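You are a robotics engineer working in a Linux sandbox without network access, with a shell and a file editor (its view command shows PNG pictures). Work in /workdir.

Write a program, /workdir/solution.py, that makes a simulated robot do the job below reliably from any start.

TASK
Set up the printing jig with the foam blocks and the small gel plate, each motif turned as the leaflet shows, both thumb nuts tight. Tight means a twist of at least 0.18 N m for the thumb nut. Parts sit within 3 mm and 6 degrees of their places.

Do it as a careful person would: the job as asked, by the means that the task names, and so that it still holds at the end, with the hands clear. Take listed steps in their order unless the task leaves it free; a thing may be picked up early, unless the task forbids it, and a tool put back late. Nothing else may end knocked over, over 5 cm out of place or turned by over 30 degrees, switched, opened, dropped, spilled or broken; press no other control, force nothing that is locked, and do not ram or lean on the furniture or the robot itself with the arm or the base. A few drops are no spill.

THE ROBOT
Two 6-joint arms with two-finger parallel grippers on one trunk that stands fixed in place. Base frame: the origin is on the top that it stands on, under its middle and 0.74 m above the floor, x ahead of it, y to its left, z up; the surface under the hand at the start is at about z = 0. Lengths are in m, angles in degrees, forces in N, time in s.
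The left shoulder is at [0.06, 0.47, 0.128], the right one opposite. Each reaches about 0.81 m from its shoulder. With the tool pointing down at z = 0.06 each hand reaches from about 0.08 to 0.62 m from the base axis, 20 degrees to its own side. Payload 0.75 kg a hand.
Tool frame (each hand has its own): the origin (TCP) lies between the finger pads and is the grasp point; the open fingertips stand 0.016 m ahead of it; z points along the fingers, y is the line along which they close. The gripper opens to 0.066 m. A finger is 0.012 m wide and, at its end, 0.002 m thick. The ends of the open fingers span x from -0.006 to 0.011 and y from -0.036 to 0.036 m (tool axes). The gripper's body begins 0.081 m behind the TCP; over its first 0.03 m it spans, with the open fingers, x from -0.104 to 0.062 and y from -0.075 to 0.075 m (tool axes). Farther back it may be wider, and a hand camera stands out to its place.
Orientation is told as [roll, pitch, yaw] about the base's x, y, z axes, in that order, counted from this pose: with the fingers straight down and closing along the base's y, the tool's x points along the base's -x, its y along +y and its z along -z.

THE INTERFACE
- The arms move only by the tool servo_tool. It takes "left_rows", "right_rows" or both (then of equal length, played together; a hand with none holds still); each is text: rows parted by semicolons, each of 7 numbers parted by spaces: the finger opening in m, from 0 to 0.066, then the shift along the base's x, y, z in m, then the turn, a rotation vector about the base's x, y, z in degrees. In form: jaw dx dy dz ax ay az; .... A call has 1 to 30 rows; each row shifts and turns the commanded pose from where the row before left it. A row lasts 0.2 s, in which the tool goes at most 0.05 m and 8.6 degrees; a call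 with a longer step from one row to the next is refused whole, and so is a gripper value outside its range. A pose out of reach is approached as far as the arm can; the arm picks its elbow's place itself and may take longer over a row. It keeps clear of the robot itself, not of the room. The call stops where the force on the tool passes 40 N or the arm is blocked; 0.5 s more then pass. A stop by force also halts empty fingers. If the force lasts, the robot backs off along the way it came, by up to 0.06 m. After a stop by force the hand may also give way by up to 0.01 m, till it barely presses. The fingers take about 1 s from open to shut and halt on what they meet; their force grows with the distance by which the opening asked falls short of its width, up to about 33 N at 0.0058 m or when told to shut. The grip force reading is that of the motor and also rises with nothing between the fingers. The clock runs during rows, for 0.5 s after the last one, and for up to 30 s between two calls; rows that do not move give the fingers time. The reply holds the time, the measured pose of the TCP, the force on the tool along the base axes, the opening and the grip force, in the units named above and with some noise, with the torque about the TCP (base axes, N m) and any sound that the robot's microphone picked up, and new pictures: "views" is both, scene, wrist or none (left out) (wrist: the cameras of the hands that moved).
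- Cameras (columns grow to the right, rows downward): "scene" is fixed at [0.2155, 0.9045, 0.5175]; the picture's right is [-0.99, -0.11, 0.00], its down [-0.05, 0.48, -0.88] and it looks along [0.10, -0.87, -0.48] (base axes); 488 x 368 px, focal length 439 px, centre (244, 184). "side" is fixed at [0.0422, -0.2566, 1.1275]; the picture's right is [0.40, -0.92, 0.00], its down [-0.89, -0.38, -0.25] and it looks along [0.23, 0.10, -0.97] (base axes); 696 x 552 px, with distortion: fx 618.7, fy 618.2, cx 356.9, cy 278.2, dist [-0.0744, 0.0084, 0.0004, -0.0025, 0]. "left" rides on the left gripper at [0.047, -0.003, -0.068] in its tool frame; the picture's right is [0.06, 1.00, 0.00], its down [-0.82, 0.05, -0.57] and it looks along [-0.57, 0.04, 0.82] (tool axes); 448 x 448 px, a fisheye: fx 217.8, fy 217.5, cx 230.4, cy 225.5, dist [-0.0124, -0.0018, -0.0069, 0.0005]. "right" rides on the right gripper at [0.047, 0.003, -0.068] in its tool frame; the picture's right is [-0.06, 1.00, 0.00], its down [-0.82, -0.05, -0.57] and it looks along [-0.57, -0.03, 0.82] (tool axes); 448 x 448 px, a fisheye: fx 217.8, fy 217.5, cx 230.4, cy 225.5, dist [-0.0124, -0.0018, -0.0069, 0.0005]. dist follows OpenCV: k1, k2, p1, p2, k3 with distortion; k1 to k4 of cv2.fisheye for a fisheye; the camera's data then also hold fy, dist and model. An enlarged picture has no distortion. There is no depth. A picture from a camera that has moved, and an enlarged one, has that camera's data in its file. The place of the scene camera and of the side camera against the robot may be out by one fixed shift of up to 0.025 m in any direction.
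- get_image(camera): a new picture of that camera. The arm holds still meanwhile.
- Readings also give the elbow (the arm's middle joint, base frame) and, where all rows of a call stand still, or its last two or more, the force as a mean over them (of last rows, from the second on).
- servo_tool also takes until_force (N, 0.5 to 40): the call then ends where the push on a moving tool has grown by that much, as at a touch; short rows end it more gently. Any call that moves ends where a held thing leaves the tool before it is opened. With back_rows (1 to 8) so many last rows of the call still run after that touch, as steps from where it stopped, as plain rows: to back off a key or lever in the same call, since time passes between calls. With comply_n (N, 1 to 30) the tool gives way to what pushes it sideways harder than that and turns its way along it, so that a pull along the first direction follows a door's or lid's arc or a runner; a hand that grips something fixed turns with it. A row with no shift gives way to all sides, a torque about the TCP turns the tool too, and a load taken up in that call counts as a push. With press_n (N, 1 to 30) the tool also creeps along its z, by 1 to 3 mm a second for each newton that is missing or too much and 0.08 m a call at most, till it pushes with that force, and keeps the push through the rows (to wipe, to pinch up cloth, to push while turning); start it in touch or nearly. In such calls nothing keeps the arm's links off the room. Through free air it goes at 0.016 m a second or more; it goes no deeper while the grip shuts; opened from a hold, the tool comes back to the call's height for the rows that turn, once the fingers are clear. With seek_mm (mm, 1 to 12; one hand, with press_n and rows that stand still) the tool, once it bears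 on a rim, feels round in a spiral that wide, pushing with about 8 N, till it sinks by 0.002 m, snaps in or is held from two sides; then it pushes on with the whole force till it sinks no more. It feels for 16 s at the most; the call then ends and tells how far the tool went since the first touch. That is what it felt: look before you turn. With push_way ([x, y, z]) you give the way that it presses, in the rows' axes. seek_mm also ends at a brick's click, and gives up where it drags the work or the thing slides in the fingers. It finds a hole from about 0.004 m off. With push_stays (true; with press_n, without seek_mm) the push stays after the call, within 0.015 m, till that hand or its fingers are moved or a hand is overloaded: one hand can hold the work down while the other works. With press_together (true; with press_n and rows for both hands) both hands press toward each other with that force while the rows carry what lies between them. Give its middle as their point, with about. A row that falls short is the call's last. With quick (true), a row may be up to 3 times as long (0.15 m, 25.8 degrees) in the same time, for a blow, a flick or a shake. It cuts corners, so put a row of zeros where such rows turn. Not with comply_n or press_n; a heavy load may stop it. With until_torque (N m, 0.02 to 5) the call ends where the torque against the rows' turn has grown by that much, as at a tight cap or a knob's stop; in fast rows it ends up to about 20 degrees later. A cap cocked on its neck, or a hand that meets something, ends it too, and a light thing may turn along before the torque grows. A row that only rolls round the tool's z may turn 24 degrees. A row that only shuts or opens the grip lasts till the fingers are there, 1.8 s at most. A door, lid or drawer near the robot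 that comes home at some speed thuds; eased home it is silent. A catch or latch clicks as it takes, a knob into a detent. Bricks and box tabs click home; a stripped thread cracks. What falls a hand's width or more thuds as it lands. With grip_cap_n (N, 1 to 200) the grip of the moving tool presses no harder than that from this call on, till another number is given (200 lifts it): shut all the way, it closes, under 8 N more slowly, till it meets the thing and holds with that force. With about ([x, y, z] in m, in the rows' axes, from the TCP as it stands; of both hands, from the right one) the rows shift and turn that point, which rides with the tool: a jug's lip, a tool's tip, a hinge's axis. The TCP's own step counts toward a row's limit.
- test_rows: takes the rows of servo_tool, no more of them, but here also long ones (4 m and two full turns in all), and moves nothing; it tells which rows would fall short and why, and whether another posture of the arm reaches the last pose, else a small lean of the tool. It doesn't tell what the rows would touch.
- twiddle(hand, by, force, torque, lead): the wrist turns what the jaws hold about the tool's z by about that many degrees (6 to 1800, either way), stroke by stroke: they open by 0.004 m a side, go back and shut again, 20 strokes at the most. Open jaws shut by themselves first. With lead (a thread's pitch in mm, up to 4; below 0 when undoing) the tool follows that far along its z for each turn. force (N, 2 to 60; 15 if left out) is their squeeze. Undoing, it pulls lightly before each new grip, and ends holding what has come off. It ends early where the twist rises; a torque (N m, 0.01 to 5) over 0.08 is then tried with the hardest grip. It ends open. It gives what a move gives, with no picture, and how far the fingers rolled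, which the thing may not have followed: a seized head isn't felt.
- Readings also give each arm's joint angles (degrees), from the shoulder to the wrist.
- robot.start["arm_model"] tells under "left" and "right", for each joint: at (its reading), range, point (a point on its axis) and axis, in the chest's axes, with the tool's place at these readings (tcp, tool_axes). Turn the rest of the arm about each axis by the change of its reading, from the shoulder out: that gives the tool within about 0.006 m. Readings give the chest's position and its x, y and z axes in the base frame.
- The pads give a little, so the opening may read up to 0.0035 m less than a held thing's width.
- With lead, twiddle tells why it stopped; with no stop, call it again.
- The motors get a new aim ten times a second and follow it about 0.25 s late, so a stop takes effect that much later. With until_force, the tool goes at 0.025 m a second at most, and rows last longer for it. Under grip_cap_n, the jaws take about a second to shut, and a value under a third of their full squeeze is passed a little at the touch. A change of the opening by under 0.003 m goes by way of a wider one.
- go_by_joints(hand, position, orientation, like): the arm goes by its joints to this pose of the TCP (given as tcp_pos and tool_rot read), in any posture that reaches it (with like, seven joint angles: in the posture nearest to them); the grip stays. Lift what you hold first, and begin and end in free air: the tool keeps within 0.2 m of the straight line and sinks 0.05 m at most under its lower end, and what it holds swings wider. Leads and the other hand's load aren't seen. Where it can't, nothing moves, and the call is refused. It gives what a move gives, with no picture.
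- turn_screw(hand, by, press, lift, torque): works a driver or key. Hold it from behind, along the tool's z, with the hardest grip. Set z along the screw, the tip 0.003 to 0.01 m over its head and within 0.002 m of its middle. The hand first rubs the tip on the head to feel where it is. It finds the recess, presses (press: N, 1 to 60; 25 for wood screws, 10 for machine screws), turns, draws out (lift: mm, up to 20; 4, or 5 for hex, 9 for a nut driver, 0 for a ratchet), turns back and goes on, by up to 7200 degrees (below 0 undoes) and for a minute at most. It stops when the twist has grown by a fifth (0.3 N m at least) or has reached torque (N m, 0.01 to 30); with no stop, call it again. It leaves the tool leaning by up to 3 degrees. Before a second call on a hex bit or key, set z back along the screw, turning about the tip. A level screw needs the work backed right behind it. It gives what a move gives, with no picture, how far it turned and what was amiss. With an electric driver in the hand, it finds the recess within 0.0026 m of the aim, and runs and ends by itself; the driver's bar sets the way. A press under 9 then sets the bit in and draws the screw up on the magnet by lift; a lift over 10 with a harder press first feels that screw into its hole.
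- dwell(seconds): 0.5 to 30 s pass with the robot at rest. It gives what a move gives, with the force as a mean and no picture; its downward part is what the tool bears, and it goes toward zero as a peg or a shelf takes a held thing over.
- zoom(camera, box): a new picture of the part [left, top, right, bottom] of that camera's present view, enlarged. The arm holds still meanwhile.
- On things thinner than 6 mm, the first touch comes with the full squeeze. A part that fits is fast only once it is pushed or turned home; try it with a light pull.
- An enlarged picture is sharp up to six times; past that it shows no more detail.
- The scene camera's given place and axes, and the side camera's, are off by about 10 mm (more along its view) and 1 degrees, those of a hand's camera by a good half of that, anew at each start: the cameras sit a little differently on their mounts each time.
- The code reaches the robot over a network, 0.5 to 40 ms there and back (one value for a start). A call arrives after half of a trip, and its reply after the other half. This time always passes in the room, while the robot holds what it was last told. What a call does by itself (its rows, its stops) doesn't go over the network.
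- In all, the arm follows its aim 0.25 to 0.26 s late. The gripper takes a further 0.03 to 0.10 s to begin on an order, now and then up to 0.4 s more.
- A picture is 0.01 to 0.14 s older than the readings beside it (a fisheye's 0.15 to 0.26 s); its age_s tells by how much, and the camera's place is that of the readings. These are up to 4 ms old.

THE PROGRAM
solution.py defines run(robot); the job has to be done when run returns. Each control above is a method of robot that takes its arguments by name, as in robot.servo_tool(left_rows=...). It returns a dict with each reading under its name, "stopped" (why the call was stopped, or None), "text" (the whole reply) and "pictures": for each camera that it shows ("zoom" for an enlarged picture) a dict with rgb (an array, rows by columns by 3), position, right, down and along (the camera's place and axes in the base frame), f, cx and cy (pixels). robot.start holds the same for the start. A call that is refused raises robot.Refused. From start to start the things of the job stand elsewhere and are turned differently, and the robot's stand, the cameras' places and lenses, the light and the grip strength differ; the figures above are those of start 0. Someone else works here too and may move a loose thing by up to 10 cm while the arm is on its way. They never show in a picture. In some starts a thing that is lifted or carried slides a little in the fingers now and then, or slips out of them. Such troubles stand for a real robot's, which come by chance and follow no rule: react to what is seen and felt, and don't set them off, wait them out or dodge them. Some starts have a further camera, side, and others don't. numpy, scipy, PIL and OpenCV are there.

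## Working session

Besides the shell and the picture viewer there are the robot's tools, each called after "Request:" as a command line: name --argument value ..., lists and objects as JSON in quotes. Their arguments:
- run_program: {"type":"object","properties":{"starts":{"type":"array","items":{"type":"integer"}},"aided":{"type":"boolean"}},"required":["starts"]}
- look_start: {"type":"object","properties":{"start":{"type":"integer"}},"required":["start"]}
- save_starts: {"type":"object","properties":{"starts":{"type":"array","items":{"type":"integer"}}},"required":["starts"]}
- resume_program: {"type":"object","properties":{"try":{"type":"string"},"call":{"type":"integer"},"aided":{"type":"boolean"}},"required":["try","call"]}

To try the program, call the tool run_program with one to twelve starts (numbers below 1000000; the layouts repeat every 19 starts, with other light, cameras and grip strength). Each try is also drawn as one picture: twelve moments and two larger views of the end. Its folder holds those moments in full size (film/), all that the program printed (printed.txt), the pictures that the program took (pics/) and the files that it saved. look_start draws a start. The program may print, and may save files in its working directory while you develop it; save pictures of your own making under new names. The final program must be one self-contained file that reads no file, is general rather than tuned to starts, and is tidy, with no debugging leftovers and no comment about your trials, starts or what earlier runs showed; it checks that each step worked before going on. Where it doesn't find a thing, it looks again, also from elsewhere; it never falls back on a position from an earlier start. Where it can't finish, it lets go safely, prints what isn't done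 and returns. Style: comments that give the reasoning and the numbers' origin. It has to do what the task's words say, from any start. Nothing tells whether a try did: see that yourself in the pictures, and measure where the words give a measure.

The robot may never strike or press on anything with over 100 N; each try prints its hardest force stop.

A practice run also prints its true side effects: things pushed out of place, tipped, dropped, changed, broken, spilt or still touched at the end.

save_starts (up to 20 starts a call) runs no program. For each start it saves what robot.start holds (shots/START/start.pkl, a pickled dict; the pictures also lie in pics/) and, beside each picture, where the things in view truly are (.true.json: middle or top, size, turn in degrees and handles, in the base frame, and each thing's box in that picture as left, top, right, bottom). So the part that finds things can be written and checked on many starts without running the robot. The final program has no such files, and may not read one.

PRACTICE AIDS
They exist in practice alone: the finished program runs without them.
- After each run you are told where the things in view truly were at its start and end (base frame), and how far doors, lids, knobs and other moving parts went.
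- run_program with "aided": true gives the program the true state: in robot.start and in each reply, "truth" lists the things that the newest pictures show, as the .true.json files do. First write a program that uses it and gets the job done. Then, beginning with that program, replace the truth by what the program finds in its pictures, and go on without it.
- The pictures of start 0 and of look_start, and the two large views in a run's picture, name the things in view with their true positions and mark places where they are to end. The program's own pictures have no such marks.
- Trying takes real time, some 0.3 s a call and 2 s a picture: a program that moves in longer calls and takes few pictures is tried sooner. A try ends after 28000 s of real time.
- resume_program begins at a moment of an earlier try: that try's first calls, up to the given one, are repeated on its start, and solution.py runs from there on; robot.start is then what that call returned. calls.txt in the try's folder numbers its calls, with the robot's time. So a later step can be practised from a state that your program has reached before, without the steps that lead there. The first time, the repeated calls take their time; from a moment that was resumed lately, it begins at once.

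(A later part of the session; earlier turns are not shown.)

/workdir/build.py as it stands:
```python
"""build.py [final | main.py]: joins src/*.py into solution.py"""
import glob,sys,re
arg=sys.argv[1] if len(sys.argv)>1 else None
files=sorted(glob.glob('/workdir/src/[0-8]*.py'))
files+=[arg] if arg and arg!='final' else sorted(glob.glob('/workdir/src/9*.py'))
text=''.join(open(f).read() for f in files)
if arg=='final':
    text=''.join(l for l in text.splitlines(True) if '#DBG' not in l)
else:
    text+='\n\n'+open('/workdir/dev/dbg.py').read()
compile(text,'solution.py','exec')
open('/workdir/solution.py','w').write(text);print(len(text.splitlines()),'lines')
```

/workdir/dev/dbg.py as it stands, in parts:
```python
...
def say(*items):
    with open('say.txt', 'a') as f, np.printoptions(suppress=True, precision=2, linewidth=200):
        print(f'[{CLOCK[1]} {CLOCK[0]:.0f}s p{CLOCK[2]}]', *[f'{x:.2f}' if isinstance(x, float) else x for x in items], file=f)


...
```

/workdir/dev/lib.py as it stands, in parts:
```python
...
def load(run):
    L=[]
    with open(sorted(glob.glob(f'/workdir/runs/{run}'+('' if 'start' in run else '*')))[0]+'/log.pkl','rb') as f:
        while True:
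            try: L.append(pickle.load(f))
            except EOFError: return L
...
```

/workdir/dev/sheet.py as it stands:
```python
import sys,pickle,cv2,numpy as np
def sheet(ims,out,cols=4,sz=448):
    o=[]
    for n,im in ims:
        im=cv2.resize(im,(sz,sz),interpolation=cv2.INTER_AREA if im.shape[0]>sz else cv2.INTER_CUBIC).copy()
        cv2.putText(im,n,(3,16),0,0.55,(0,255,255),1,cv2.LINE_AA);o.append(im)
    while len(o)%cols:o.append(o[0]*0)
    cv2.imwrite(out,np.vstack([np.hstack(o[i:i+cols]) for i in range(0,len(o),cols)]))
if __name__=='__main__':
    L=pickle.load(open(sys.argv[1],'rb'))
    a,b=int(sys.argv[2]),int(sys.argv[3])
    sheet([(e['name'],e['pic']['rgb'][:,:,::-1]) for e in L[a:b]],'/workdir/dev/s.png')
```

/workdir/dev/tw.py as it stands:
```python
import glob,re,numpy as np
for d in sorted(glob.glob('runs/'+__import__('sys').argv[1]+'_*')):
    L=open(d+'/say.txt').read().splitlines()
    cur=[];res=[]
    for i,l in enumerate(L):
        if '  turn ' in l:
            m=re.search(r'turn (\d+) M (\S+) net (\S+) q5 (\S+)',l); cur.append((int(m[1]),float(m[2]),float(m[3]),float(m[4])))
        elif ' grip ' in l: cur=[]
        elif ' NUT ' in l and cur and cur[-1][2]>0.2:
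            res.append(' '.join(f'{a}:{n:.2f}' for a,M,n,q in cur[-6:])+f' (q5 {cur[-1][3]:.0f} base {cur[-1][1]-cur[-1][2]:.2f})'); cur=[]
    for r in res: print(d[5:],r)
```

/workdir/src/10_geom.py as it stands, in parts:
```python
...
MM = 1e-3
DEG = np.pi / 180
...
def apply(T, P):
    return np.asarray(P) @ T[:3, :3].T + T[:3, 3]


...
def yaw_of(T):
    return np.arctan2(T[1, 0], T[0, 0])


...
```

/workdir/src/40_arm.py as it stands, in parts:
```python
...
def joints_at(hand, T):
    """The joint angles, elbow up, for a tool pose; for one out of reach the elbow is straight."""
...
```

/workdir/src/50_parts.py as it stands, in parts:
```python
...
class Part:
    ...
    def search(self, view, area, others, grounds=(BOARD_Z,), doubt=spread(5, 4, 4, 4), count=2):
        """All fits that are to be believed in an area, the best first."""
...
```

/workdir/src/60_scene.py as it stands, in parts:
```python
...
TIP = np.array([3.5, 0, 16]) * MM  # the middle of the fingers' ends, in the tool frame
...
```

Request:
run_program --starts '[128,129,130,131,132,133,134,135,136,137,138,139]'

```text
start 128: the program ran to its end; ended at 1290 s after 748 calls; force stops 0; side effects: none; picture: runs/059_start128/film.png
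truly, at the start (base frame, m): printing jig middle [0.388, -0.001, 0.025], turned -71.0 degrees; pink heart block middle [0.42, 0.404, 0.017], turned 125.0 degrees; green tree block middle [0.219, 0.095, 0.017], turned 56.0 degrees; yellow house block middle [0.226, -0.023, 0.017], turned 85.0 degrees; blue fish block middle [0.362, 0.314, 0.017], turned -24.0 degrees; purple moon block middle [0.235, 0.308, 0.017], turned -103.0 degrees; orange boat block middle [0.225, 0.23, 0.017], turned 119.0 degrees; black lock bar middle [0.298, 0.349, 0.016], turned 177.0 degrees; small gel plate middle [0.385, 0.508, 0.014], turned 41.0 degrees; red paper frame middle [0.384, -0.26, 0.027], turned -90.0 degrees; thumb nut middle [0.557, -0.244, 0.014], turned 60.0 degrees; thumb nut middle [0.255, -0.41, 0.014], turned 11.0 degrees; white work board middle [0.473, 0.002, 0.007], turned -90.0 degrees; leaflet middle [0.622, 0.002, 0.139], turned -90.0 degrees
truly, at the end (base frame, m): printing jig middle [0.39, -0.001, 0.025], turned -71.0 degrees; pink heart block middle [0.399, 0.063, 0.029], turned -71.0 degrees; green tree block middle [0.412, 0.026, 0.029], turned -71.0 degrees; yellow house block middle [0.362, 0.05, 0.029], turned -71.0 degrees; blue fish block middle [0.375, 0.013, 0.029], turned -71.0 degrees; purple moon block middle [0.323, 0.036, 0.029], turned -71.0 degrees; orange boat block middle [0.337, 0.0, 0.029], turned -71.0 degrees; black lock bar middle [0.352, 0.077, 0.028], turned 110.0 degrees; small gel plate middle [0.4, -0.06, 0.029], turned -70.0 degrees; red paper frame middle [0.391, 0.0, 0.041], turned -71.0 degrees; thumb nut middle [0.432, 0.098, 0.044], turned -41.0 degrees; thumb nut middle [0.485, -0.053, 0.044], turned -124.0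 degrees; folded teal t-shirt middle [0.292, 0.736, 0.03], turned -89.0 degrees; folded teal t-shirt middle [0.298, 0.741, 0.01], turned -91.0 degrees; pink t-shirt middle [0.509, 0.752, 0.033]

start 129: the program ran to its end; ended at 1046 s after 591 calls; force stops 0; side effects: none; picture: runs/059_start129/film.png
truly, at the start (base frame, m): printing jig middle [0.314, 0.002, 0.025], turned -90.0 degrees; pink heart block middle [0.413, 0.252, 0.017], turned -86.0 degrees; green tree block middle [0.437, 0.364, 0.017], turned -32.0 degrees; yellow house block middle [0.188, 0.193, 0.017], turned -153.0 degrees; blue fish block middle [0.413, 0.177, 0.017], turned 3.0 degrees; purple moon block middle [0.483, 0.261, 0.017], turned 80.0 degrees; orange boat block middle [0.333, 0.177, 0.017], turned -88.0 degrees; black lock bar middle [0.275, 0.451, 0.016], turned 73.0 degrees; small gel plate middle [0.267, 0.327, 0.017], turned -96.0 degrees; red paper frame middle [0.196, -0.276, 0.023], turned -12.0 degrees; thumb nut middle [0.408, -0.186, 0.014], turned -174.0 degrees; thumb nut middle [0.417, -0.44, 0.014], turned 8.0 degrees; white work board middle [0.423, 0.002, 0.007], turned -90.0 degrees; leaflet middle [0.572, 0.002, 0.139], turned -90.0 degrees
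truly, at the end (base frame, m): printing jig middle [0.312, 0.002, 0.025], turned -90.0 degrees; pink heart block middle [0.341, 0.06, 0.029], turned -90.0 degrees; green tree block middle [0.342, 0.021, 0.029], turned -90.0 degrees; yellow house block middle [0.302, 0.06, 0.029], turned -90.0 degrees; blue fish block middle [0.302, 0.021, 0.029], turned -90.0 degrees; purple moon block middle [0.262, 0.06, 0.029], turned -90.0 degrees; orange boat block middle [0.262, 0.02, 0.029], turned -90.0 degrees; black lock bar middle [0.302, 0.088, 0.028], turned -89.0 degrees; small gel plate middle [0.302, -0.056, 0.029], turned 90.0 degrees; red paper frame middle [0.312, 0.003, 0.041], turned -90.0 degrees; thumb nut middle [0.384, -0.077, 0.044], turned 9.0 degrees; thumb nut middle [0.384, 0.083, 0.044], turned -60.0 degrees; folded teal t-shirt middle [0.242, 0.736, 0.03], turned -89.0 degrees; folded teal t-shirt middle [0.248, 0.742, 0.01], turned -91.0 degrees; pink t-shirt middle [0.459, 0.752, 0.033]

start 130: the program ran to its end; ended at 1266 s after 713 calls; force stops 0; side effects: none; picture: runs/059_start130/film.png
truly, at the start (base frame, m): printing jig middle [0.364, -0.048, 0.025], turned -90.0 degrees; pink heart block middle [0.484, 0.355, 0.017], turned 122.0 degrees; green tree block middle [0.211, 0.092, 0.017], turned 156.0 degrees; yellow house block middle [0.377, 0.153, 0.017], turned -178.0 degrees; blue fish block middle [0.228, 0.026, 0.017], turned 132.0 degrees; purple moon block middle [0.396, 0.325, 0.017], turned -34.0 degrees; orange boat block middle [0.521, 0.286, 0.017], turned 31.0 degrees; black lock bar middle [0.379, 0.39, 0.016], turned 81.0 degrees; small gel plate middle [0.264, 0.314, 0.017], turned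 93.0 degrees; red paper frame middle [0.384, -0.31, 0.027], turned -90.0 degrees; thumb nut middle [0.479, -0.528, 0.012], turned 1.0 degrees; thumb nut middle [0.405, -0.556, 0.008], turned -99.0 degrees; white work board middle [0.473, -0.048, 0.007], turned -90.0 degrees; leaflet middle [0.622, -0.048, 0.139], turned -90.0 degrees
truly, at the end (base frame, m): printing jig middle [0.364, -0.049, 0.025], turned -91.0 degrees; pink heart block middle [0.394, 0.009, 0.029], turned -91.0 degrees; green tree block middle [0.394, -0.031, 0.029], turned -91.0 degrees; yellow house block middle [0.354, 0.009, 0.029], turned -91.0 degrees; blue fish block middle [0.354, -0.03, 0.029], turned -91.0 degrees; purple moon block middle [0.314, 0.01, 0.029], turned -91.0 degrees; orange boat block middle [0.315, -0.03, 0.029], turned -91.0 degrees; black lock bar middle [0.355, 0.037, 0.028], turned -91.0 degrees; small gel plate middle [0.352, -0.107, 0.029], turned -91.0 degrees; red paper frame middle [0.365, -0.048, 0.041], turned -91.0 degrees; thumb nut middle [0.437, 0.03, 0.044], turned -76.0 degrees; thumb nut middle [0.435, -0.13, 0.044], turned 64.0 degrees; folded teal t-shirt middle [0.292, 0.686, 0.03], turned -89.0 degrees; folded teal t-shirt middle [0.298, 0.691, 0.01], turned -91.0 degrees; pink t-shirt middle [0.509, 0.702, 0.033]

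start 131: the program ran to its end; ended at 1040 s after 583 calls; force stops 0; side effects: none; picture: runs/059_start131/film.png
truly, at the start (base frame, m): printing jig middle [0.224, 0.01, 0.025], turned -109.0 degrees; pink heart block middle [0.228, 0.238, 0.017], turned 172.0 degrees; green tree block middle [0.395, -0.05, 0.017], turned -153.0 degrees; yellow house block middle [0.448, 0.406, 0.017], turned -94.0 degrees; blue fish block middle [0.295, 0.337, 0.017], turned -27.0 degrees; purple moon block middle [0.231, 0.412, 0.017], turned 14.0 degrees; orange boat block middle [0.435, 0.319, 0.017], turned -18.0 degrees; black lock bar middle [0.367, 0.391, 0.016], turned 13.0 degrees; small gel plate middle [0.107, 0.301, 0.015], turned -58.0 degrees; red paper frame middle [0.173, -0.265, 0.021], turned -166.0 degrees; thumb nut middle [0.431, -0.229, 0.014], turned 89.0 degrees; thumb nut middle [0.436, -0.515, 0.008], turned 66.0 degrees; white work board middle [0.423, 0.002, 0.007], turned -90.0 degrees; leaflet middle [0.572, 0.002, 0.139], turned -90.0 degrees
truly, at the end (base frame, m): printing jig middle [0.223, 0.01, 0.025], turned -109.0 degrees; pink heart block middle [0.27, 0.055, 0.029], turned -109.0 degrees; green tree block middle [0.257, 0.018, 0.029], turned -109.0 degrees; yellow house block middle [0.233, 0.068, 0.029], turned -109.0 degrees; blue fish block middle [0.22, 0.031, 0.029], turned -109.0 degrees; purple moon block middle [0.194, 0.082, 0.029], turned -109.0 degrees; orange boat block middle [0.182, 0.044, 0.029], turned -109.0 degrees; black lock bar middle [0.242, 0.095, 0.028], turned -109.0 degrees; small gel plate middle [0.194, -0.041, 0.029], turned -109.0 degrees; red paper frame middle [0.224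, 0.011, 0.041], turned -110.0 degrees; thumb nut middle [0.265, -0.089, 0.044], turned -169.0 degrees; thumb nut middle [0.318, 0.062, 0.044], turned 114.0 degrees; folded teal t-shirt middle [0.242, 0.736, 0.03], turned -89.0 degrees; folded teal t-shirt middle [0.248, 0.741, 0.01], turned -91.0 degrees; pink t-shirt middle [0.459, 0.752, 0.033]

start 132: the program ran to its end; ended at 1200 s after 644 calls; force stops 0; side effects: none; picture: runs/059_start132/film.png
truly, at the start (base frame, m): printing jig middle [0.364, -0.048, 0.025], turned -90.0 degrees; pink heart block middle [0.343, 0.385, 0.017], turned -86.0 degrees; green tree block middle [0.36, 0.229, 0.017], turned 119.0 degrees; yellow house block middle [0.451, 0.466, 0.011], turned 52.0 degrees; blue fish block middle [0.439, 0.116, 0.017], turned -80.0 degrees; purple moon block middle [0.538, 0.232, 0.017], turned 151.0 degrees; orange boat block middle [0.119, 0.038, 0.011], turned -112.0 degrees; black lock bar middle [0.511, 0.322, 0.016], turned 59.0 degrees; small gel plate middle [0.332, 0.299, 0.017], turned 93.0 degrees; red paper frame middle [0.514, -0.446, 0.024], turned 44.0 degrees; thumb nut middle [0.253, -0.412, 0.014], turned 168.0 degrees; thumb nut middle [0.253, -0.324, 0.014], turned 169.0 degrees; white work board middle [0.473, -0.048, 0.007], turned -90.0 degrees; leaflet middle [0.622, -0.048, 0.139], turned -90.0 degrees
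truly, at the end (base frame, m): printing jig middle [0.386, -0.009, 0.025], turned -87.0 degrees; pink heart block middle [0.413, 0.05, 0.029], turned -87.0 degrees; green tree block middle [0.415, 0.011, 0.029], turned -87.0 degrees; yellow house block middle [0.373, 0.048, 0.029], turned -87.0 degrees; blue fish block middle [0.375, 0.009, 0.029], turned -87.0 degrees; purple moon block middle [0.332, 0.046, 0.029], turned -87.0 degrees; orange boat block middle [0.334, 0.006, 0.029], turned -87.0 degrees; black lock bar middle [0.371, 0.076, 0.028], turned -87.0 degrees; small gel plate middle [0.378, -0.068, 0.029], turned -87.0 degrees; red paper frame middle [0.386, -0.008, 0.041], turned -87.0 degrees; thumb nut middle [0.454, 0.074, 0.044], turned -85.0 degrees; thumb nut middle [0.462, -0.085, 0.044], turned -10.0 degrees; folded teal t-shirt middle [0.292, 0.686, 0.03], turned -89.0 degrees; pink t-shirt middle [0.509, 0.702, 0.033]

start 133: the program ran to its end; ended at 1160 s after 637 calls; force stops 0; side effects: none; picture: runs/059_start133/film.png
truly, at the start (base frame, m): printing jig middle [0.3, -0.103, 0.025], turned -177.0 degrees; pink heart block middle [0.427, 0.321, 0.017], turned -86.0 degrees; green tree block middle [0.175, 0.126, 0.013], turned -61.0 degrees; yellow house block middle [0.466, 0.013, 0.017], turned -150.0 degrees; blue fish block middle [0.51, 0.285, 0.017], turned 111.0 degrees; purple moon block middle [0.24, 0.208, 0.017], turned -34.0 degrees; orange boat block middle [0.4, 0.162, 0.017], turned -149.0 degrees; black lock bar middle [0.279, 0.354, 0.016], turned 100.0 degrees; small gel plate middle [0.358, 0.436, 0.015], turned -78.0 degrees; red paper frame middle [0.28, -0.363, 0.025],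 turned -175.0 degrees; thumb nut middle [0.501, -0.53, 0.012], turned 6.0 degrees; thumb nut middle [0.505, -0.304, 0.014], turned 75.0 degrees; white work board middle [0.473, -0.048, 0.007], turned -90.0 degrees; leaflet middle [0.622, -0.048, 0.139], turned -90.0 degrees
truly, at the end (base frame, m): printing jig middle [0.301, -0.105, 0.025], turned -177.0 degrees; pink heart block middle [0.36, -0.131, 0.029], turned -177.0 degrees; green tree block middle [0.321, -0.133, 0.029], turned -177.0 degrees; yellow house block middle [0.358, -0.091, 0.029], turned -177.0 degrees; blue fish block middle [0.319, -0.094, 0.029], turned -177.0 degrees; purple moon block middle [0.356, -0.05, 0.029], turned -177.0 degrees; orange boat block middle [0.316, -0.054, 0.029], turned -177.0 degrees; black lock bar middle [0.387, -0.089, 0.028], turned -177.0 degrees; small gel plate middle [0.243, -0.097, 0.029], turned -177.0 degrees; red paper frame middle [0.3, -0.105, 0.041], turned -177.0 degrees; thumb nut middle [0.385, -0.172, 0.044], turned 160.0 degrees; thumb nut middle [0.225, -0.181, 0.044], turned 174.0 degrees; folded teal t-shirt middle [0.292, 0.686, 0.03], turned -89.0 degrees; folded teal t-shirt middle [0.298, 0.691, 0.01], turned -91.0 degrees; pink t-shirt middle [0.509, 0.702, 0.033]

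start 134: the program ran to its end; ended at 1023 s after 585 calls; force stops 0; side effects: none; picture: runs/059_start134/film.png
truly, at the start (base frame, m): printing jig middle [0.314, 0.002, 0.025], turned -90.0 degrees; pink heart block middle [0.232, 0.377, 0.017], turned 7.0 degrees; green tree block middle [0.436, 0.361, 0.017], turned -131.0 degrees; yellow house block middle [0.397, 0.277, 0.017], turned -166.0 degrees; blue fish block middle [0.161, 0.12, 0.017], turned -59.0 degrees; purple moon block middle [0.391, 0.198, 0.017], turned -91.0 degrees; orange boat block middle [0.304, 0.16, 0.017], turned 177.0 degrees; black lock bar middle [0.157, 0.273, 0.016], turned 50.0 degrees; small gel plate middle [0.266, 0.508, 0.015], turned -161.0 degrees; red paper frame middle [0.289, -0.318, 0.025], turned 171.0 degrees; thumb nut middle [0.173, -0.162, 0.014], turned 127.0 degrees; thumb nut middle [0.285, -0.506, 0.008], turned 9.0 degrees; white work board middle [0.423, 0.002, 0.007], turned -90.0 degrees; leaflet middle [0.572, 0.002, 0.139], turned -90.0 degrees
truly, at the end (base frame, m): printing jig middle [0.312, 0.001, 0.025], turned -90.0 degrees; pink heart block middle [0.342, 0.058, 0.029], turned -90.0 degrees; green tree block middle [0.342, 0.019, 0.029], turned -90.0 degrees; yellow house block middle [0.303, 0.059, 0.029], turned -90.0 degrees; blue fish block middle [0.302, 0.019, 0.029], turned -90.0 degrees; purple moon block middle [0.263, 0.059, 0.029], turned -90.0 degrees; orange boat block middle [0.262, 0.019, 0.029], turned -90.0 degrees; black lock bar middle [0.301, 0.086, 0.028], turned -90.0 degrees; small gel plate middle [0.301, -0.057, 0.029], turned 90.0 degrees; red paper frame middle [0.312, 0.001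, 0.041], turned -90.0 degrees; thumb nut middle [0.385, 0.08, 0.044], turned -152.0 degrees; thumb nut middle [0.384, -0.08, 0.044], turned 52.0 degrees; folded teal t-shirt middle [0.242, 0.736, 0.03], turned -89.0 degrees; folded teal t-shirt middle [0.248, 0.741, 0.01], turned -91.0 degrees; pink t-shirt middle [0.459, 0.752, 0.033]

start 135: the program ran to its end; ended at 1082 s after 598 calls; force stops 0; side effects: none; picture: runs/059_start135/film.png
truly, at the start (base frame, m): printing jig middle [0.346, -0.046, 0.025], turned -175.0 degrees; pink heart block middle [0.239, 0.282, 0.017], turned 115.0 degrees; green tree block middle [0.389, 0.333, 0.017], turned -148.0 degrees; yellow house block middle [0.511, 0.365, 0.017], turned 170.0 degrees; blue fish block middle [0.286, 0.167, 0.017], turned 151.0 degrees; purple moon block middle [0.319, 0.327, 0.017], turned -40.0 degrees; orange boat block middle [0.2, 0.171, 0.017], turned -106.0 degrees; black lock bar middle [0.41, 0.4, 0.016], turned -73.0 degrees; small gel plate middle [0.329, 0.48, 0.015], turned -86.0 degrees; red paper frame middle [0.318, -0.271, 0.023], turned 6.0 degrees; thumb nut middle [0.243, -0.415, 0.014], turned 119.0 degrees; thumb nut middle [0.512, -0.509, 0.008], turned 131.0 degrees; white work board middle [0.473, 0.002, 0.007], turned -90.0 degrees; leaflet middle [0.622, 0.002, 0.139], turned -90.0 degrees
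truly, at the end (base frame, m): printing jig middle [0.345, -0.05, 0.025], turned -176.0 degrees; pink heart block middle [0.405, -0.075, 0.029], turned -176.0 degrees; green tree block middle [0.366, -0.078, 0.029], turned -176.0 degrees; yellow house block middle [0.403, -0.035, 0.029], turned -176.0 degrees; blue fish block middle [0.363, -0.039, 0.029], turned -176.0 degrees; purple moon block middle [0.399, 0.004, 0.029], turned -176.0 degrees; orange boat block middle [0.36, 0.001, 0.029], turned -176.0 degrees; black lock bar middle [0.43, -0.033, 0.028], turned -175.0 degrees; small gel plate middle [0.286, -0.044, 0.029], turned -176.0 degrees; red paper frame middle [0.344, -0.051, 0.041], turned -176.0 degrees; thumb nut middle [0.271, -0.128, 0.044], turned -100.0 degrees; thumb nut middle [0.431, -0.116, 0.044], turned -150.0 degrees; folded teal t-shirt middle [0.292, 0.736, 0.03], turned -89.0 degrees; folded teal t-shirt middle [0.298, 0.742, 0.01], turned -91.0 degrees; pink t-shirt middle [0.509, 0.752, 0.033]

start 136: the program ran to its end; ended at 1325 s after 805 calls; force stops 0; side effects: none; picture: runs/059_start136/film.png
truly, at the start (base frame, m): printing jig middle [0.379, -0.059, 0.025], turned -13.0 degrees; pink heart block middle [0.244, 0.132, 0.017], turned 87.0 degrees; green tree block middle [0.441, 0.14, 0.017], turned -76.0 degrees; yellow house block middle [0.504, 0.318, 0.017], turned -114.0 degrees; blue fish block middle [0.278, 0.303, 0.017], turned 138.0 degrees; purple moon block middle [0.316, 0.222, 0.017], turned 106.0 degrees; orange boat block middle [0.31, 0.146, 0.017], turned -158.0 degrees; black lock bar middle [0.377, 0.472, 0.01], turned 41.0 degrees; small gel plate middle [0.395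, 0.343, 0.017], turned -113.0 degrees; red paper frame middle [0.384, -0.31, 0.027], turned -90.0 degrees; thumb nut middle [0.552, -0.289, 0.014], turned -5.0 degrees; thumb nut middle [0.308, -0.522, 0.008], turned 179.0 degrees; white work board middle [0.473, -0.048, 0.007], turned -90.0 degrees; leaflet middle [0.622, -0.048, 0.139], turned -90.0 degrees
truly, at the end (base frame, m): printing jig middle [0.377, -0.061, 0.025], turned -12.0 degrees; pink heart block middle [0.327, -0.021, 0.029], turned -12.0 degrees; green tree block middle [0.366, -0.029, 0.029], turned -12.0 degrees; yellow house block middle [0.318, -0.061, 0.029], turned -12.0 degrees; blue fish block middle [0.357, -0.068, 0.029], turned -12.0 degrees; purple moon block middle [0.31, -0.099, 0.029], turned -12.0 degrees; orange boat block middle [0.349, -0.107, 0.029], turned -12.0 degrees; black lock bar middle [0.291, -0.055, 0.028], turned -12.0 degrees; small gel plate middle [0.432, -0.084, 0.029], turned -12.0 degrees; red paper frame middle [0.378, -0.062, 0.041], turned -12.0 degrees; thumb nut middle [0.471, -0.008, 0.044], turned 33.0 degrees; thumb nut middle [0.314, 0.026, 0.044], turned -36.0 degrees; folded teal t-shirt middle [0.292, 0.686, 0.03], turned -89.0 degrees; folded teal t-shirt middle [0.298, 0.692, 0.01], turned -91.0 degrees; pink t-shirt middle [0.509, 0.702, 0.033]

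start 137: the program ran to its end; ended at 1162 s after 626 calls; force stops 0; side effects: none; picture: runs/059_start137/film.png
truly, at the start (base frame, m): printing jig middle [0.234, -0.045, 0.025], turned 80.0 degrees; pink heart block middle [0.077, 0.088, 0.011], turned -120.0 degrees; green tree block middle [0.291, 0.19, 0.017], turned 72.0 degrees; yellow house block middle [0.486, 0.285, 0.017], turned 136.0 degrees; blue fish block middle [0.387, -0.147, 0.017], turned -162.0 degrees; purple moon block middle [0.248, 0.256, 0.017], turned -83.0 degrees; orange boat block middle [0.478, 0.039, 0.017], turned 16.0 degrees; black lock bar middle [0.375, 0.381, 0.016], turned 58.0 degrees; small gel plate middle [0.383, 0.29, 0.017], turned -87.0 degrees; red paper frame middle [0.288, -0.319, 0.027], turned -87.0 degrees; thumb nut middle [0.448, -0.468, 0.014], turned -40.0 degrees; thumb nut middle [0.505, -0.43, 0.014], turned -14.0 degrees; white work board middle [0.473, -0.048, 0.007], turned -90.0 degrees; leaflet middle [0.622, -0.048, 0.139], turned -90.0 degrees
truly, at the end (base frame, m): printing jig middle [0.235, -0.044, 0.025], turned 80.0 degrees; pink heart block middle [0.196, -0.096, 0.029], turned 80.0 degrees; green tree block middle [0.203, -0.057, 0.029], turned 80.0 degrees; yellow house block middle [0.236, -0.103, 0.029], turned 80.0 degrees; blue fish block middle [0.242, -0.063, 0.029], turned 80.0 degrees; purple moon block middle [0.275, -0.109, 0.029], turned 80.0 degrees; orange boat block middle [0.282, -0.07, 0.029], turned 80.0 degrees; black lock bar middle [0.232, -0.13, 0.028], turned 80.0 degrees; small gel plate middle [0.256, 0.012, 0.029], turned -100.0 degrees; red paper frame middle [0.236,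 -0.043, 0.041], turned 81.0 degrees; thumb nut middle [0.151, -0.11, 0.044], turned 27.0 degrees; thumb nut middle [0.178, 0.047, 0.044], turned -171.0 degrees; folded teal t-shirt middle [0.292, 0.686, 0.03], turned -89.0 degrees; pink t-shirt middle [0.509, 0.702, 0.033]

start 138: the program ran to its end; ended at 1171 s after 676 calls; force stops 0; side effects: none; picture: runs/059_start138/film.png
truly, at the start (base frame, m): printing jig middle [0.364, -0.048, 0.025], turned -90.0 degrees; pink heart block middle [0.355, 0.484, 0.011], turned 107.0 degrees; green tree block middle [0.222, 0.059, 0.017], turned -144.0 degrees; yellow house block middle [0.275, 0.244, 0.017], turned 175.0 degrees; blue fish block middle [0.496, 0.216, 0.017], turned 160.0 degrees; purple moon block middle [0.419, 0.174, 0.017], turned 143.0 degrees; orange boat block middle [0.51, 0.315, 0.017], turned -128.0 degrees; black lock bar middle [0.383, 0.367, 0.016], turned -93.0 degrees; small gel plate middle [0.383, 0.29, 0.017], turned -87.0 degrees; red paper frame middle [0.249, -0.306, 0.023], turned 109.0 degrees; thumb nut middle [0.492, -0.269, 0.014], turned -56.0 degrees; thumb nut middle [0.359, -0.501, 0.014], turned 160.0 degrees; white work board middle [0.473, -0.048, 0.007], turned -90.0 degrees; leaflet middle [0.622, -0.048, 0.139], turned -90.0 degrees
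truly, at the end (base frame, m): printing jig middle [0.365, -0.049, 0.025], turned -91.0 degrees; pink heart block middle [0.395, 0.008, 0.029], turned -91.0 degrees; green tree block middle [0.394, -0.031, 0.029], turned -91.0 degrees; yellow house block middle [0.355, 0.009, 0.029], turned -91.0 degrees; blue fish block middle [0.355, -0.031, 0.029], turned -91.0 degrees; purple moon block middle [0.315, 0.009, 0.029], turned -91.0 degrees; orange boat block middle [0.315, -0.03, 0.029], turned -91.0 degrees; black lock bar middle [0.356, 0.037, 0.028], turned -91.0 degrees; small gel plate middle [0.353, -0.108, 0.029], turned 89.0 degrees; red paper frame middle [0.365, -0.049, 0.041], turned -91.0 degrees; thumb nut middle [0.436, -0.13, 0.044], turned 30.0 degrees; thumb nut middle [0.438, 0.03, 0.044], turned 54.0 degrees; folded teal t-shirt middle [0.292, 0.686, 0.03], turned -89.0 degrees; folded teal t-shirt middle [0.298, 0.692, 0.01], turned -91.0 degrees; pink t-shirt middle [0.509, 0.702, 0.033]

start 139: the program ran to its end; ended at 1157 s after 662 calls; force stops 0; side effects: none; picture: runs/059_start139/film.png
truly, at the start (base frame, m): printing jig middle [0.364, -0.048, 0.025], turned -90.0 degrees; pink heart block middle [0.42, 0.462, 0.011], turned -64.0 degrees; green tree block middle [0.321, 0.276, 0.017], turned 178.0 degrees; yellow house block middle [0.241, 0.274, 0.017], turned 31.0 degrees; blue fish block middle [0.218, 0.029, 0.017], turned 28.0 degrees; purple moon block middle [0.223, 0.185, 0.017], turned -115.0 degrees; orange boat block middle [0.365, 0.199, 0.017], turned -72.0 degrees; black lock bar middle [0.275, 0.379, 0.016], turned -111.0 degrees; small gel plate middle [0.514, 0.307, 0.017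], turned -72.0 degrees; red paper frame middle [0.384, -0.31, 0.027], turned -90.0 degrees; thumb nut middle [0.515, -0.468, 0.014], turned 144.0 degrees; thumb nut middle [0.276, -0.449, 0.014], turned -122.0 degrees; white work board middle [0.473, -0.048, 0.007], turned -90.0 degrees; leaflet middle [0.622, -0.048, 0.139], turned -90.0 degrees
truly, at the end (base frame, m): printing jig middle [0.362, -0.05, 0.025], turned -91.0 degrees; pink heart block middle [0.393, 0.007, 0.029], turned -91.0 degrees; green tree block middle [0.392, -0.033, 0.029], turned -91.0 degrees; yellow house block middle [0.354, 0.008, 0.029], turned -91.0 degrees; blue fish block middle [0.353, -0.032, 0.029], turned -91.0 degrees; purple moon block middle [0.313, 0.008, 0.029], turned -91.0 degrees; orange boat block middle [0.311, -0.031, 0.029], turned -91.0 degrees; black lock bar middle [0.353, 0.036, 0.028], turned 89.0 degrees; small gel plate middle [0.35, -0.109, 0.029], turned -91.0 degrees; red paper frame middle [0.363, -0.05, 0.041], turned -92.0 degrees; thumb nut middle [0.436, 0.028, 0.044], turned 132.0 degrees; thumb nut middle [0.432, -0.132, 0.044], turned 67.0 degrees; folded teal t-shirt middle [0.292, 0.686, 0.03], turned -89.0 degrees; folded teal t-shirt middle [0.298, 0.691, 0.01], turned -91.0 degrees; pink t-shirt middle [0.509, 0.702, 0.033]
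```

```bash
cd /workdir; python3 build.py final >/dev/null; for d in runs/059_start*; do echo "== $d $(cat $d/printed.txt | head -2)"; grep -E 'SETBACK|UNSEATED|HEARD|STOPPED' $d/say.txt | cut -c1-130; grep -E 'touch|rubbed|pull' $d/say.txt | sed 's/\[[^]]*\]//;s/ w .*/;/' | tr -s ' \n' ' '; echo; done; python3 dev/tw.py 059 | cut -c1-200 | tail -26
```

```text
== runs/059_start128 
 touch 7.99 rubbed 8.10 touch 5.36 pull 0.25; touch 5.54 pull 6.73; touch 6.22 pull 1.31; 
== runs/059_start129 
 touch 5.94 pull 2.01; touch 6.23 pull 0.47; 
== runs/059_start130 
[87 212s p31] STOPPED stopped in row 14 (right hand): the held thing left the tool; the commanded pose is now the measured one
[87 212s p31] SETBACK stopped in row 14 (right hand): the held thing left the tool; the commanded pose is now the measured one
 touch 5.69 pull 0.41; touch 4.73 pull 0.11; 
== runs/059_start131 
 touch 4.34 pull 0.16; touch 6.90 rubbed 7.02 touch 4.30 pull 1.32; 
== runs/059_start132 
[448 869s p81] SETBACK the left arm has no way to [0.433 0.022 0.074]
 touch 3.88 pull 0.63; touch 9.11 rubbed 4.91 touch 3.83 pull -0.14; 
== runs/059_start133 
[119 284s p36] STOPPED stopped in row 8 (right hand): the held thing left the tool; the commanded pose is now the measured one
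[119 284s p36] SETBACK stopped in row 8 (right hand): the held thing left the tool; the commanded pose is now the measured one
[130 310s p38] STOPPED stopped in row 9 (left hand): the held thing left the tool; the commanded pose is now the measured one
[130 310s p38] SETBACK stopped in row 9 (left hand): the held thing left the tool; the commanded pose is now the measured one
 touch 7.12 rubbed 7.11 touch 5.30 pull 0.64; touch 7.28 rubbed 7.05 touch 5.04 pull 0.65; 
== runs/059_start134 
 touch 6.48 pull 0.37; touch 4.14 pull 0.23; 
== runs/059_start135 
 touch 7.19 rubbed 7.05 touch 5.41 pull 0.14; touch 6.69 pull 0.51; 
== runs/059_start136 
 touch 5.71 pull 0.11; touch 7.40 rubbed 7.41 touch 6.96 pull 0.24; 
== runs/059_start137 
 touch 7.24 rubbed 7.20 touch 5.03 pull 0.08; touch 8.46 rubbed 8.54 touch 6.56 pull 0.28; 
== runs/059_start138 
[155 338s p46] SETBACK the fingers did not close on the bar
 touch 8.09 rubbed 8.46 touch 8.82 rubbed 7.03 pull 0.63; touch 6.28 pull 0.44; 
== runs/059_start139 
[189 392s p56] SETBACK no grasp gets at the gel
 touch 7.41 rubbed 5.21 pull 0.35; touch 4.70 pull 0.20; 
059_start128 120:0.10 124:0.10 128:0.27 132:0.30 (q5 65 base 0.04)
059_start128 120:0.40 124:0.35 (q5 -40 base 0.08)
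059_start129 168:0.02 240:0.25 244:0.28 (q5 78 base 0.10)
059_start129 48:0.11 52:0.15 56:0.13 60:0.17 64:0.27 68:0.27 (q5 -97 base 0.11)
059_start130 168:0.04 216:0.35 220:0.34 (q5 51 base 0.11)
059_start130 24:0.18 28:0.17 32:0.26 36:0.29 (q5 -51 base 0.07)
059_start131 168:0.01 240:0.14 244:0.21 248:0.25 252:0.32 (q5 85 base 0.10)
059_start131 168:0.01 240:0.19 244:0.23 248:0.28 252:0.29 (q5 84 base 0.12)
059_start132 240:0.14 244:0.18 248:0.22 252:0.24 256:0.28 260:0.36 (q5 93 base 0.12)
059_start132 120:0.09 124:0.17 128:0.18 132:0.24 136:0.30 (q5 -32 base 0.10)
059_start133 168:-0.02 216:0.10 220:0.13 224:0.20 228:0.28 232:0.27 (q5 65 base 0.10)
059_start133 168:-0.02 240:0.24 244:0.26 248:0.29 (q5 82 base 0.11)
059_start134 288:0.24 292:0.21 296:0.16 300:0.19 304:0.24 308:0.30 (q5 144 base 0.10)
059_start134 168:0.01 216:0.16 220:0.13 224:0.23 228:0.24 232:0.32 (q5 65 base 0.11)
059_start135 168:-0.01 240:0.11 244:0.13 248:0.23 252:0.27 256:0.32 (q5 87 base 0.10)
059_start135 168:-0.01 240:0.18 244:0.20 248:0.30 252:0.39 (q5 87 base 0.09)
059_start136 72:0.20 76:0.33 (q5 22 base -0.00)
059_start136 168:0.00 288:0.16 292:0.23 296:0.26 300:0.29 (q5 131 base 0.09)
059_start137 168:0.03 216:0.10 220:0.16 224:0.23 228:0.28 232:0.33 (q5 68 base 0.10)
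059_start137 48:0.14 52:0.17 56:0.15 60:0.20 64:0.27 68:0.30 (q5 -101 base 0.10)
059_start138 168:0.01 240:0.19 244:0.20 248:0.29 252:0.28 (q5 85 base 0.09)
059_start138 48:0.13 52:0.14 56:0.25 60:0.28 (q5 -34 base 0.09)
059_start139 168:-0.01 240:0.23 244:0.21 248:0.22 252:0.34 (q5 87 base 0.12)
059_start139 24:0.10 28:0.14 32:0.18 36:0.25 40:0.25 44:0.32 (q5 -42 base 0.07)
```

```bash
cd /workdir && cat > dev/r13.py <<'E'
exec(open('/workdir/dev/lib.py').read())
last=None
for e in load(sys.argv[1]):
    if e[0]=='locate' and e[3]=='jig' and e[5]:
        p=e[5][0][:3,3]/MM
        if last is None or np.linalg.norm((p-last)[:2])>2.5: print(e[2],round(e[1]),p,round(yaw_of(e[5][0])/DEG,1))
        last=p
E
python3 dev/r13.py 059_start132; python3 - <<'E'
import glob,re,numpy as np
R=[]
for f in glob.glob('/workdir/runs/059*/say.txt'):
    for l in open(f):
        m=re.search(r'sits (\w+) (\S+) (\S+) \[(.*?)\] (\S+)',l)
        if m: R.append((float(m[2]),float(m[3]),np.abs(np.array(m[4].split(),float)[:2]).max(),abs(float(m[5]))))
print(np.percentile(np.array(R),[0,1,50,99,100],axis=0).round(2))
E
```

```text
55 152 [360.51 -51.44  27.95] -91.1
467 913 [383.54 -14.47  26.86] -88.4
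[[0.92 0.7  0.07 0.  ]
 [0.94 0.73 0.14 0.  ]
 [1.   0.83 0.69 0.13]
 [1.   0.86 1.61 1.9 ]
 [1.   0.86 1.86 2.49]]
```

```bash
cd /workdir && awk -F'[][ ]' '$2>=432 && $2<=482' runs/059_start132/say.txt | cut -c1-150; cat > dev/r14.py <<'E'
exec(open('/workdir/dev/lib.py').read())
a,b=int(sys.argv[2]),int(sys.argv[3])
for e in load(sys.argv[1]):
    if e[0]=='picture': off=e[7]
    if e[0]=='rows' and a<=e[2]<=b: print(e[2],round(e[1],1),e[3],e[4],apply(e[6],TIP)/MM,'q',(joints_at(e[3],e[6])-off)/DEG,'w',round(e[7]/MM,1))
E
python3 dev/r14.py 059_start132 438 456
```

```text
[434 845s p80]   doubt other nut 44 0.76
[434 845s p80] seen other nut [ 0.  0. -0.] [ 0.21 -0.13 -0.04] tilt 0.00 z 21.96 0.04
[437 851s p80] grip [-0.04  0.31 -0.28] width 24.50
[439 854s p81] hold other nut 30 0.80 [ 0.01  1.03 -0.  ] [ 0.79  0.01 -0.74] tip in part [ 0.1  -0.01 -6.95] w 24.50
[439 854s p81]   doubt jig 513 0.61
[439 854s p81] stud 27 0.67 [ 0.44 -0.53 -0.  ]
[441 858s p81]   touch 9.11
[442 862s p81]   rubbed 4.91
[448 869s p81] ON STUD -0.70 0 [-1.23  0.44 10.1 ] [-2.45 -0.36  4.67] [-1.25  0.73  4.28]
[448 869s p81] SETBACK the left arm has no way to [0.433 0.022 0.074]
[452 879s p82] hold other nut 30 0.71 [-0.02  0.65 -0.  ] [-0.74  0.03 -0.03] tip in part [ 0.92 -0.04 -6.91] w 24.30
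[455 884s p82] plan other nut ('left', 270, -5, 8) 57.36 True
[457 889s p83]   doubt other nut 44 0.19
[459 894s p84]   sought other nut [0.49]
[459 894s p84] spot other nut 1 [452.77  66.54  54.72] 0 1 0.49
[459 894s p84] plan other nut ('left', 300, -5, 8) 57.16 True
[461 902s p85]   doubt other nut 44 0.76
[461 902s p85] seen other nut [-1.25 -0.46  0.01] [0.48 0.19 1.42] tilt 0.00 z 56.14 0.04
[463 907s p85]   settle [-0.38  1.21 -1.35]
[465 910s p85] grip [-0.72  0.21  2.26] width 24.40
[467 913s p86] hold other nut 30 0.74 [ 0.59  0.29 -0.  ] [ 0.06 -0.26  0.7 ] tip in part [  0.89  -1.41 -10.87] w 24.40
[467 913s p86]   doubt jig 618 0.13
[469 915s p87] hold other nut 30 0.78 [0.37 0.08 0.  ] [-0.09  0.26  0.54] tip in part [  0.99  -1.75 -11.4 ] w 24.40
[469 915s p87] stud 26 0.62 [-0.45 -0.34 -0.01]
[470 918s p87]   settle [-0.99 -1.65  1.69]
[471 918s p87]   settle [-0.86 -0.36 -1.44]
[472 919s p87]   settle [-1.11  0.39  1.14]
[474 922s p87]   touch 3.83
[478 926s p87] ON STUD -0.70 0 [-2.52 -0.58 11.51] [-1.2  -0.73  3.72] [-1.51  0.37  3.41]
[479 928s p87] pull -0.14 w 24.50
[482 931s p87] screw ('left', 0, 0, 8) 332
438 854.5 left 13 [434.53  51.32  60.78] q [-49.28  45.76  47.9    5.93  85.37 -66.48] w 24.5
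440 857.0 left 8 [433.5   25.15  56.29] q [-51.43  54.89  31.51   7.    93.8  -67.83] w 24.5
441 858.3 left 4 [435.13  24.27  55.19] q [-51.44  54.74  32.02   7.21  92.92 -67.99] w 24.5
442 861.9 left 15 [435.36  24.99  50.98] q [-51.33  54.96  32.39   7.1   92.61 -68.16] w 24.5
443 863.0 left 3 [434.85  24.87  50.42] q [-50.94  51.82  38.51   5.69  87.52 -44.1 ] w 24.5
444 864.1 left 3 [434.68  24.21  50.42] q [-50.17  50.28  41.42   3.15  84.74 -19.33] w 24.5
445 865.4 left 3 [434.81  24.07  50.43] q [-49.42  49.97  42.     0.72  84.14   5.69] w 24.5
446 866.7 left 3 [433.93  23.78  50.37] q [-48.73  51.19  39.7   -1.76  86.32  30.54] w 24.5
447 867.8 left 3 [433.75  23.81  50.42] q [-48.15  53.35  35.59  -3.64  89.98  54.95] w 24.5
448 869.0 left 3 [433.3   23.65  50.47] q [-47.7   58.42  25.8   -5.16  97.53  78.81] w 24.4
449 870.1 left 3 [433.26  23.69  50.46] q [-47.69  59.27  24.14  -5.22  98.65  78.94] w 24.4
450 877.8 left 31 [457.02  64.8   50.01] q [-46.23  45.98  49.56   4.61  81.67 -44.95] w 24.4
451 878.6 left 31 [457.22  64.79  49.91] q [-46.22  46.03  49.5    4.61  81.69 -44.93] w 24.3
453 881.4 left 11 [473.82  63.77  37.46] q [-45.46  46.71  50.83   5.69  76.59 -45.58] w 16.2
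454 882.9 left 3 [482.29  69.12  39.17] q [-44.57  46.8   50.39   5.9   76.45 -45.61] w 37.2
455 884.5 left 5 [489.77  73.5   66.26] q [-43.81  46.59  45.62   5.99  81.17 -44.86] w 37.2
456 889.4 left 18 [494.45  89.58  49.11] q [-39.64  48.9   44.31  -2.68  83.77  48.76] w 65.9
```

```bash
cd /workdir && awk -F'[][ ]' '$2>=148 && $2<=166' runs/059_start138/say.txt | grep -v sits | cut -c1-150; echo; awk -F'[][ ]' '$2>=183 && $2<=205' runs/059_start139/say.txt | grep -v sits | cut -c1-150; cat > dev/r15.py <<'E'
exec(open('/workdir/dev/lib.py').read())
for d in sorted(glob.glob('runs/059_start*')+glob.glob('runs/04[123]_start*')):
    try: L=load(os.path.basename(d))
    except Exception: continue
    off={}; low=[]
    for e in L:
        if e[0]=='picture': off[e[3]]=e[7]
        if e[0]=='rows' and e[2]>55:
            q=(joints_at(e[3],e[6])-off[e[3]])/DEG
            if q[2]<31: low.append((e[2],round(float(q[2]),1)))
    if low: print(d[5:],len(low),low[:9])
E
python3 dev/r15.py
```

```text
[148 324s p45] plan bar ('left', 270, 0, 5.5) 9.75 True
[150 329s p46]   doubt bar 106 0.86
[150 329s p46] review found gel [376.4  290.56  20.36] 0.73 [373.36 289.92  22.35]
[150 329s p46] seen bar [-0.   -6.82  0.75] [-1.05 -0.15 -0.08] tilt 0.87 z 25.94 0.03
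[153 335s p46] grip [-0.58 -0.19 -1.18] width 0.00
[155 338s p46] SETBACK the fingers did not close on the bar
[155 338s p46] plan bar ('left', 90, 0, 5.5) 17.87 True
[158 348s p47]   doubt bar 106 0.08
[158 348s p47] review found gel [374.97 292.35  23.65] 0.76 [376.4  290.56  20.36]
[158 348s p47] seen bar [ 0.81 -3.91 -2.63] [ 14.79 -87.18   0.31] tilt 4.09 z 24.90 None
[158 348s p47] plan bar ('left', 90, 10, 5.5) 20.37 True
[160 352s p48]   doubt bar 106 0.86
[160 352s p48] seen bar [-2.28  3.48 -0.3 ] [0.44 0.9  0.74] tilt 0.56 z 25.70 None
[160 352s p48] plan bar ('left', 270, -10, 5.5) 21.70 True
[163 362s p49]   doubt bar 122 0.86
[163 362s p49] review found gel [373.35 293.    23.32] 0.80 [374.97 292.35  23.65]
[163 362s p49] seen bar [ 1.53 -0.15 -0.02] [-0.87 -0.62 -0.16] tilt 1.07 z 25.54 0.03
[166 367s p49] grip [-0.02  0.34 -0.36] width 14.70

[185 387s p54]   doubt gel 232 0.41
[187 389s p55]   sought gel [0.61]
[187 389s p55] spot gel 1 [105.22 -39.81  13.86] -2 1 0.61
[189 392s p56]   sought gel [0.58]
[189 392s p56] spot gel 1 [105.03 -39.55  14.71] -2 1 0.58
[189 392s p56] SETBACK no grasp gets at the gel
[189 392s p56] plan raking gel right [0.97 0.26 0.  ] 0 [-0.   -0.5   0.87] [ 51.2  -54.    23.89] 0.01
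[191 403s p56] raked [-7.22  1.33 -8.02]
[194 408s p57]   sought gel [0.47]
[194 408s p57] spot gel 1 [129.05 -31.26  15.4 ] 4 1 0.47
[194 408s p57] plan gel ('right', 90, 0, 10.5) 7.75 True
[196 414s p58] seen gel [-0.41  0.02  0.38] [-0.29  0.6  -0.31] tilt 1.11 z 15.10 0.07
[199 418s p58] grip [ 0.8   0.68 -0.39] width 55.50
[201 423s p59] hold gel 210 0.69 [-0.34  0.4  -0.54] [ 0.28 -0.42  0.48] tip in part [-0.27 -0.36 -2.09] w 55.50
[202 425s p59]   at [-4.  -4.  11.5] -> [-3.   -4.14 11.98] [-2.54  5.72 -0.22] drop 0.00
[203 426s p59]   at [-4.   4.  11.5] -> [-5.3   1.59 10.65] [-2.66  5.81 -0.04] drop 0.00
[204 427s p59]   at [-4.  3.  8.] -> [-5.39  1.21  9.42] [-0.2   6.54 -0.24] drop 0.00
[205 429s p59]   at [ 6.  -2.5  8.5] -> [ 1.37  0.54 10.22] [ 0.51  6.91 -0.27] drop 0.00
041_start81 34 [(448, 31.0), (450, 29.4), (451, 29.6), (452, 29.0), (453, 25.4), (470, 29.4), (471, 30.3), (473, 29.9), (485, 27.6)]
041_start82 18 [(454, 26.1), (469, 28.0), (484, 27.9), (502, 27.7), (532, 30.0), (548, 30.9), (564, 30.7), (581, 31.0), (583, 30.4)]
041_start86 22 [(450, 23.6), (468, 30.7), (483, 27.4), (484, 29.9), (499, 29.2), (502, 28.3), (529, 29.1), (532, 29.4), (544, 30.1)]
041_start87 1 [(102, 29.3)]
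041_start89 1 [(183, 30.1)]
041_start90 13 [(257, 30.2), (259, 29.7), (260, 24.9), (303, 28.3), (315, 28.7), (330, 23.4), (344, 29.0), (358, 29.7), (372, 29.8)]
041_start92 17 [(436, 26.8), (507, 30.8), (521, 25.7), (522, 30.5), (536, 28.4), (537, 30.6), (551, 29.7), (566, 27.4), (582, 30.7)]
042_start100 26 [(461, 30.7), (472, 29.0), (482, 30.8), (484, 29.5), (518, 26.9), (519, 30.1), (536, 26.9), (537, 30.8), (554, 28.2)]
042_start101 16 [(474, 25.8), (490, 30.4), (491, 30.0), (524, 25.7), (540, 30.8), (555, 26.6), (571, 29.1), (572, 30.9), (583, 29.6)]
042_start97 2 [(83, 30.9), (188, 30.3)]
042_start98 6 [(276, 30.4), (278, 28.8), (376, 31.0), (421, 31.0), (422, 30.0), (438, 30.3)]
043_start105 35 [(497, 30.1), (499, 29.5), (517, 24.5), (518, 30.1), (519, 28.6), (537, 25.6), (539, 30.9), (556, 27.8), (557, 30.3)]
043_start106 1 [(240, 28.3)]
043_start109 13 [(246, 24.7), (275, 28.9), (290, 29.2), (305, 31.0), (320, 29.2), (334, 28.1), (351, 31.0), (365, 26.6), (379, 28.3)]
043_start111 19 [(500, 30.8), (507, 30.1), (508, 27.3), (509, 28.0), (510, 26.3), (511, 26.0), (527, 30.6), (529, 30.9), (542, 30.9)]
043_start113 22 [(555, 30.4), (558, 25.3), (576, 30.9), (593, 29.5), (594, 30.6), (596, 30.6), (609, 24.6), (619, 28.2), (620, 27.7)]
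043_start115 1 [(186, 30.1)]
043_start94 17 [(464, 29.0), (465, 28.7), (466, 27.4), (467, 25.2), (498, 28.1), (544, 30.9), (553, 28.5), (554, 28.0), (555, 27.8)]
059_start128 22 [(275, 28.2), (276, 30.5), (278, 30.8), (290, 26.6), (307, 24.1), (324, 27.3), (338, 22.4), (352, 27.4), (369, 30.0)]
059_start130 10 [(474, 29.7), (483, 30.3), (486, 25.1), (502, 30.8), (532, 29.3), (566, 24.7), (583, 30.8), (601, 30.6), (632, 29.7)]
059_start132 2 [(448, 25.8), (449, 24.1)]
059_start135 1 [(182, 30.7)]
059_start136 7 [(267, 27.7), (268, 30.5), (279, 24.4), (291, 24.4), (292, 30.7), (509, 29.6), (548, 26.7)]
059_start138 25 [(447, 24.8), (465, 23.4), (466, 29.8), (467, 29.7), (469, 30.5), (482, 30.0), (500, 25.7), (518, 27.0), (537, 25.3)]
059_start139 8 [(441, 26.6), (456, 30.5), (486, 29.7), (551, 30.1), (582, 30.8), (628, 30.9), (642, 29.9), (643, 30.1)]
```

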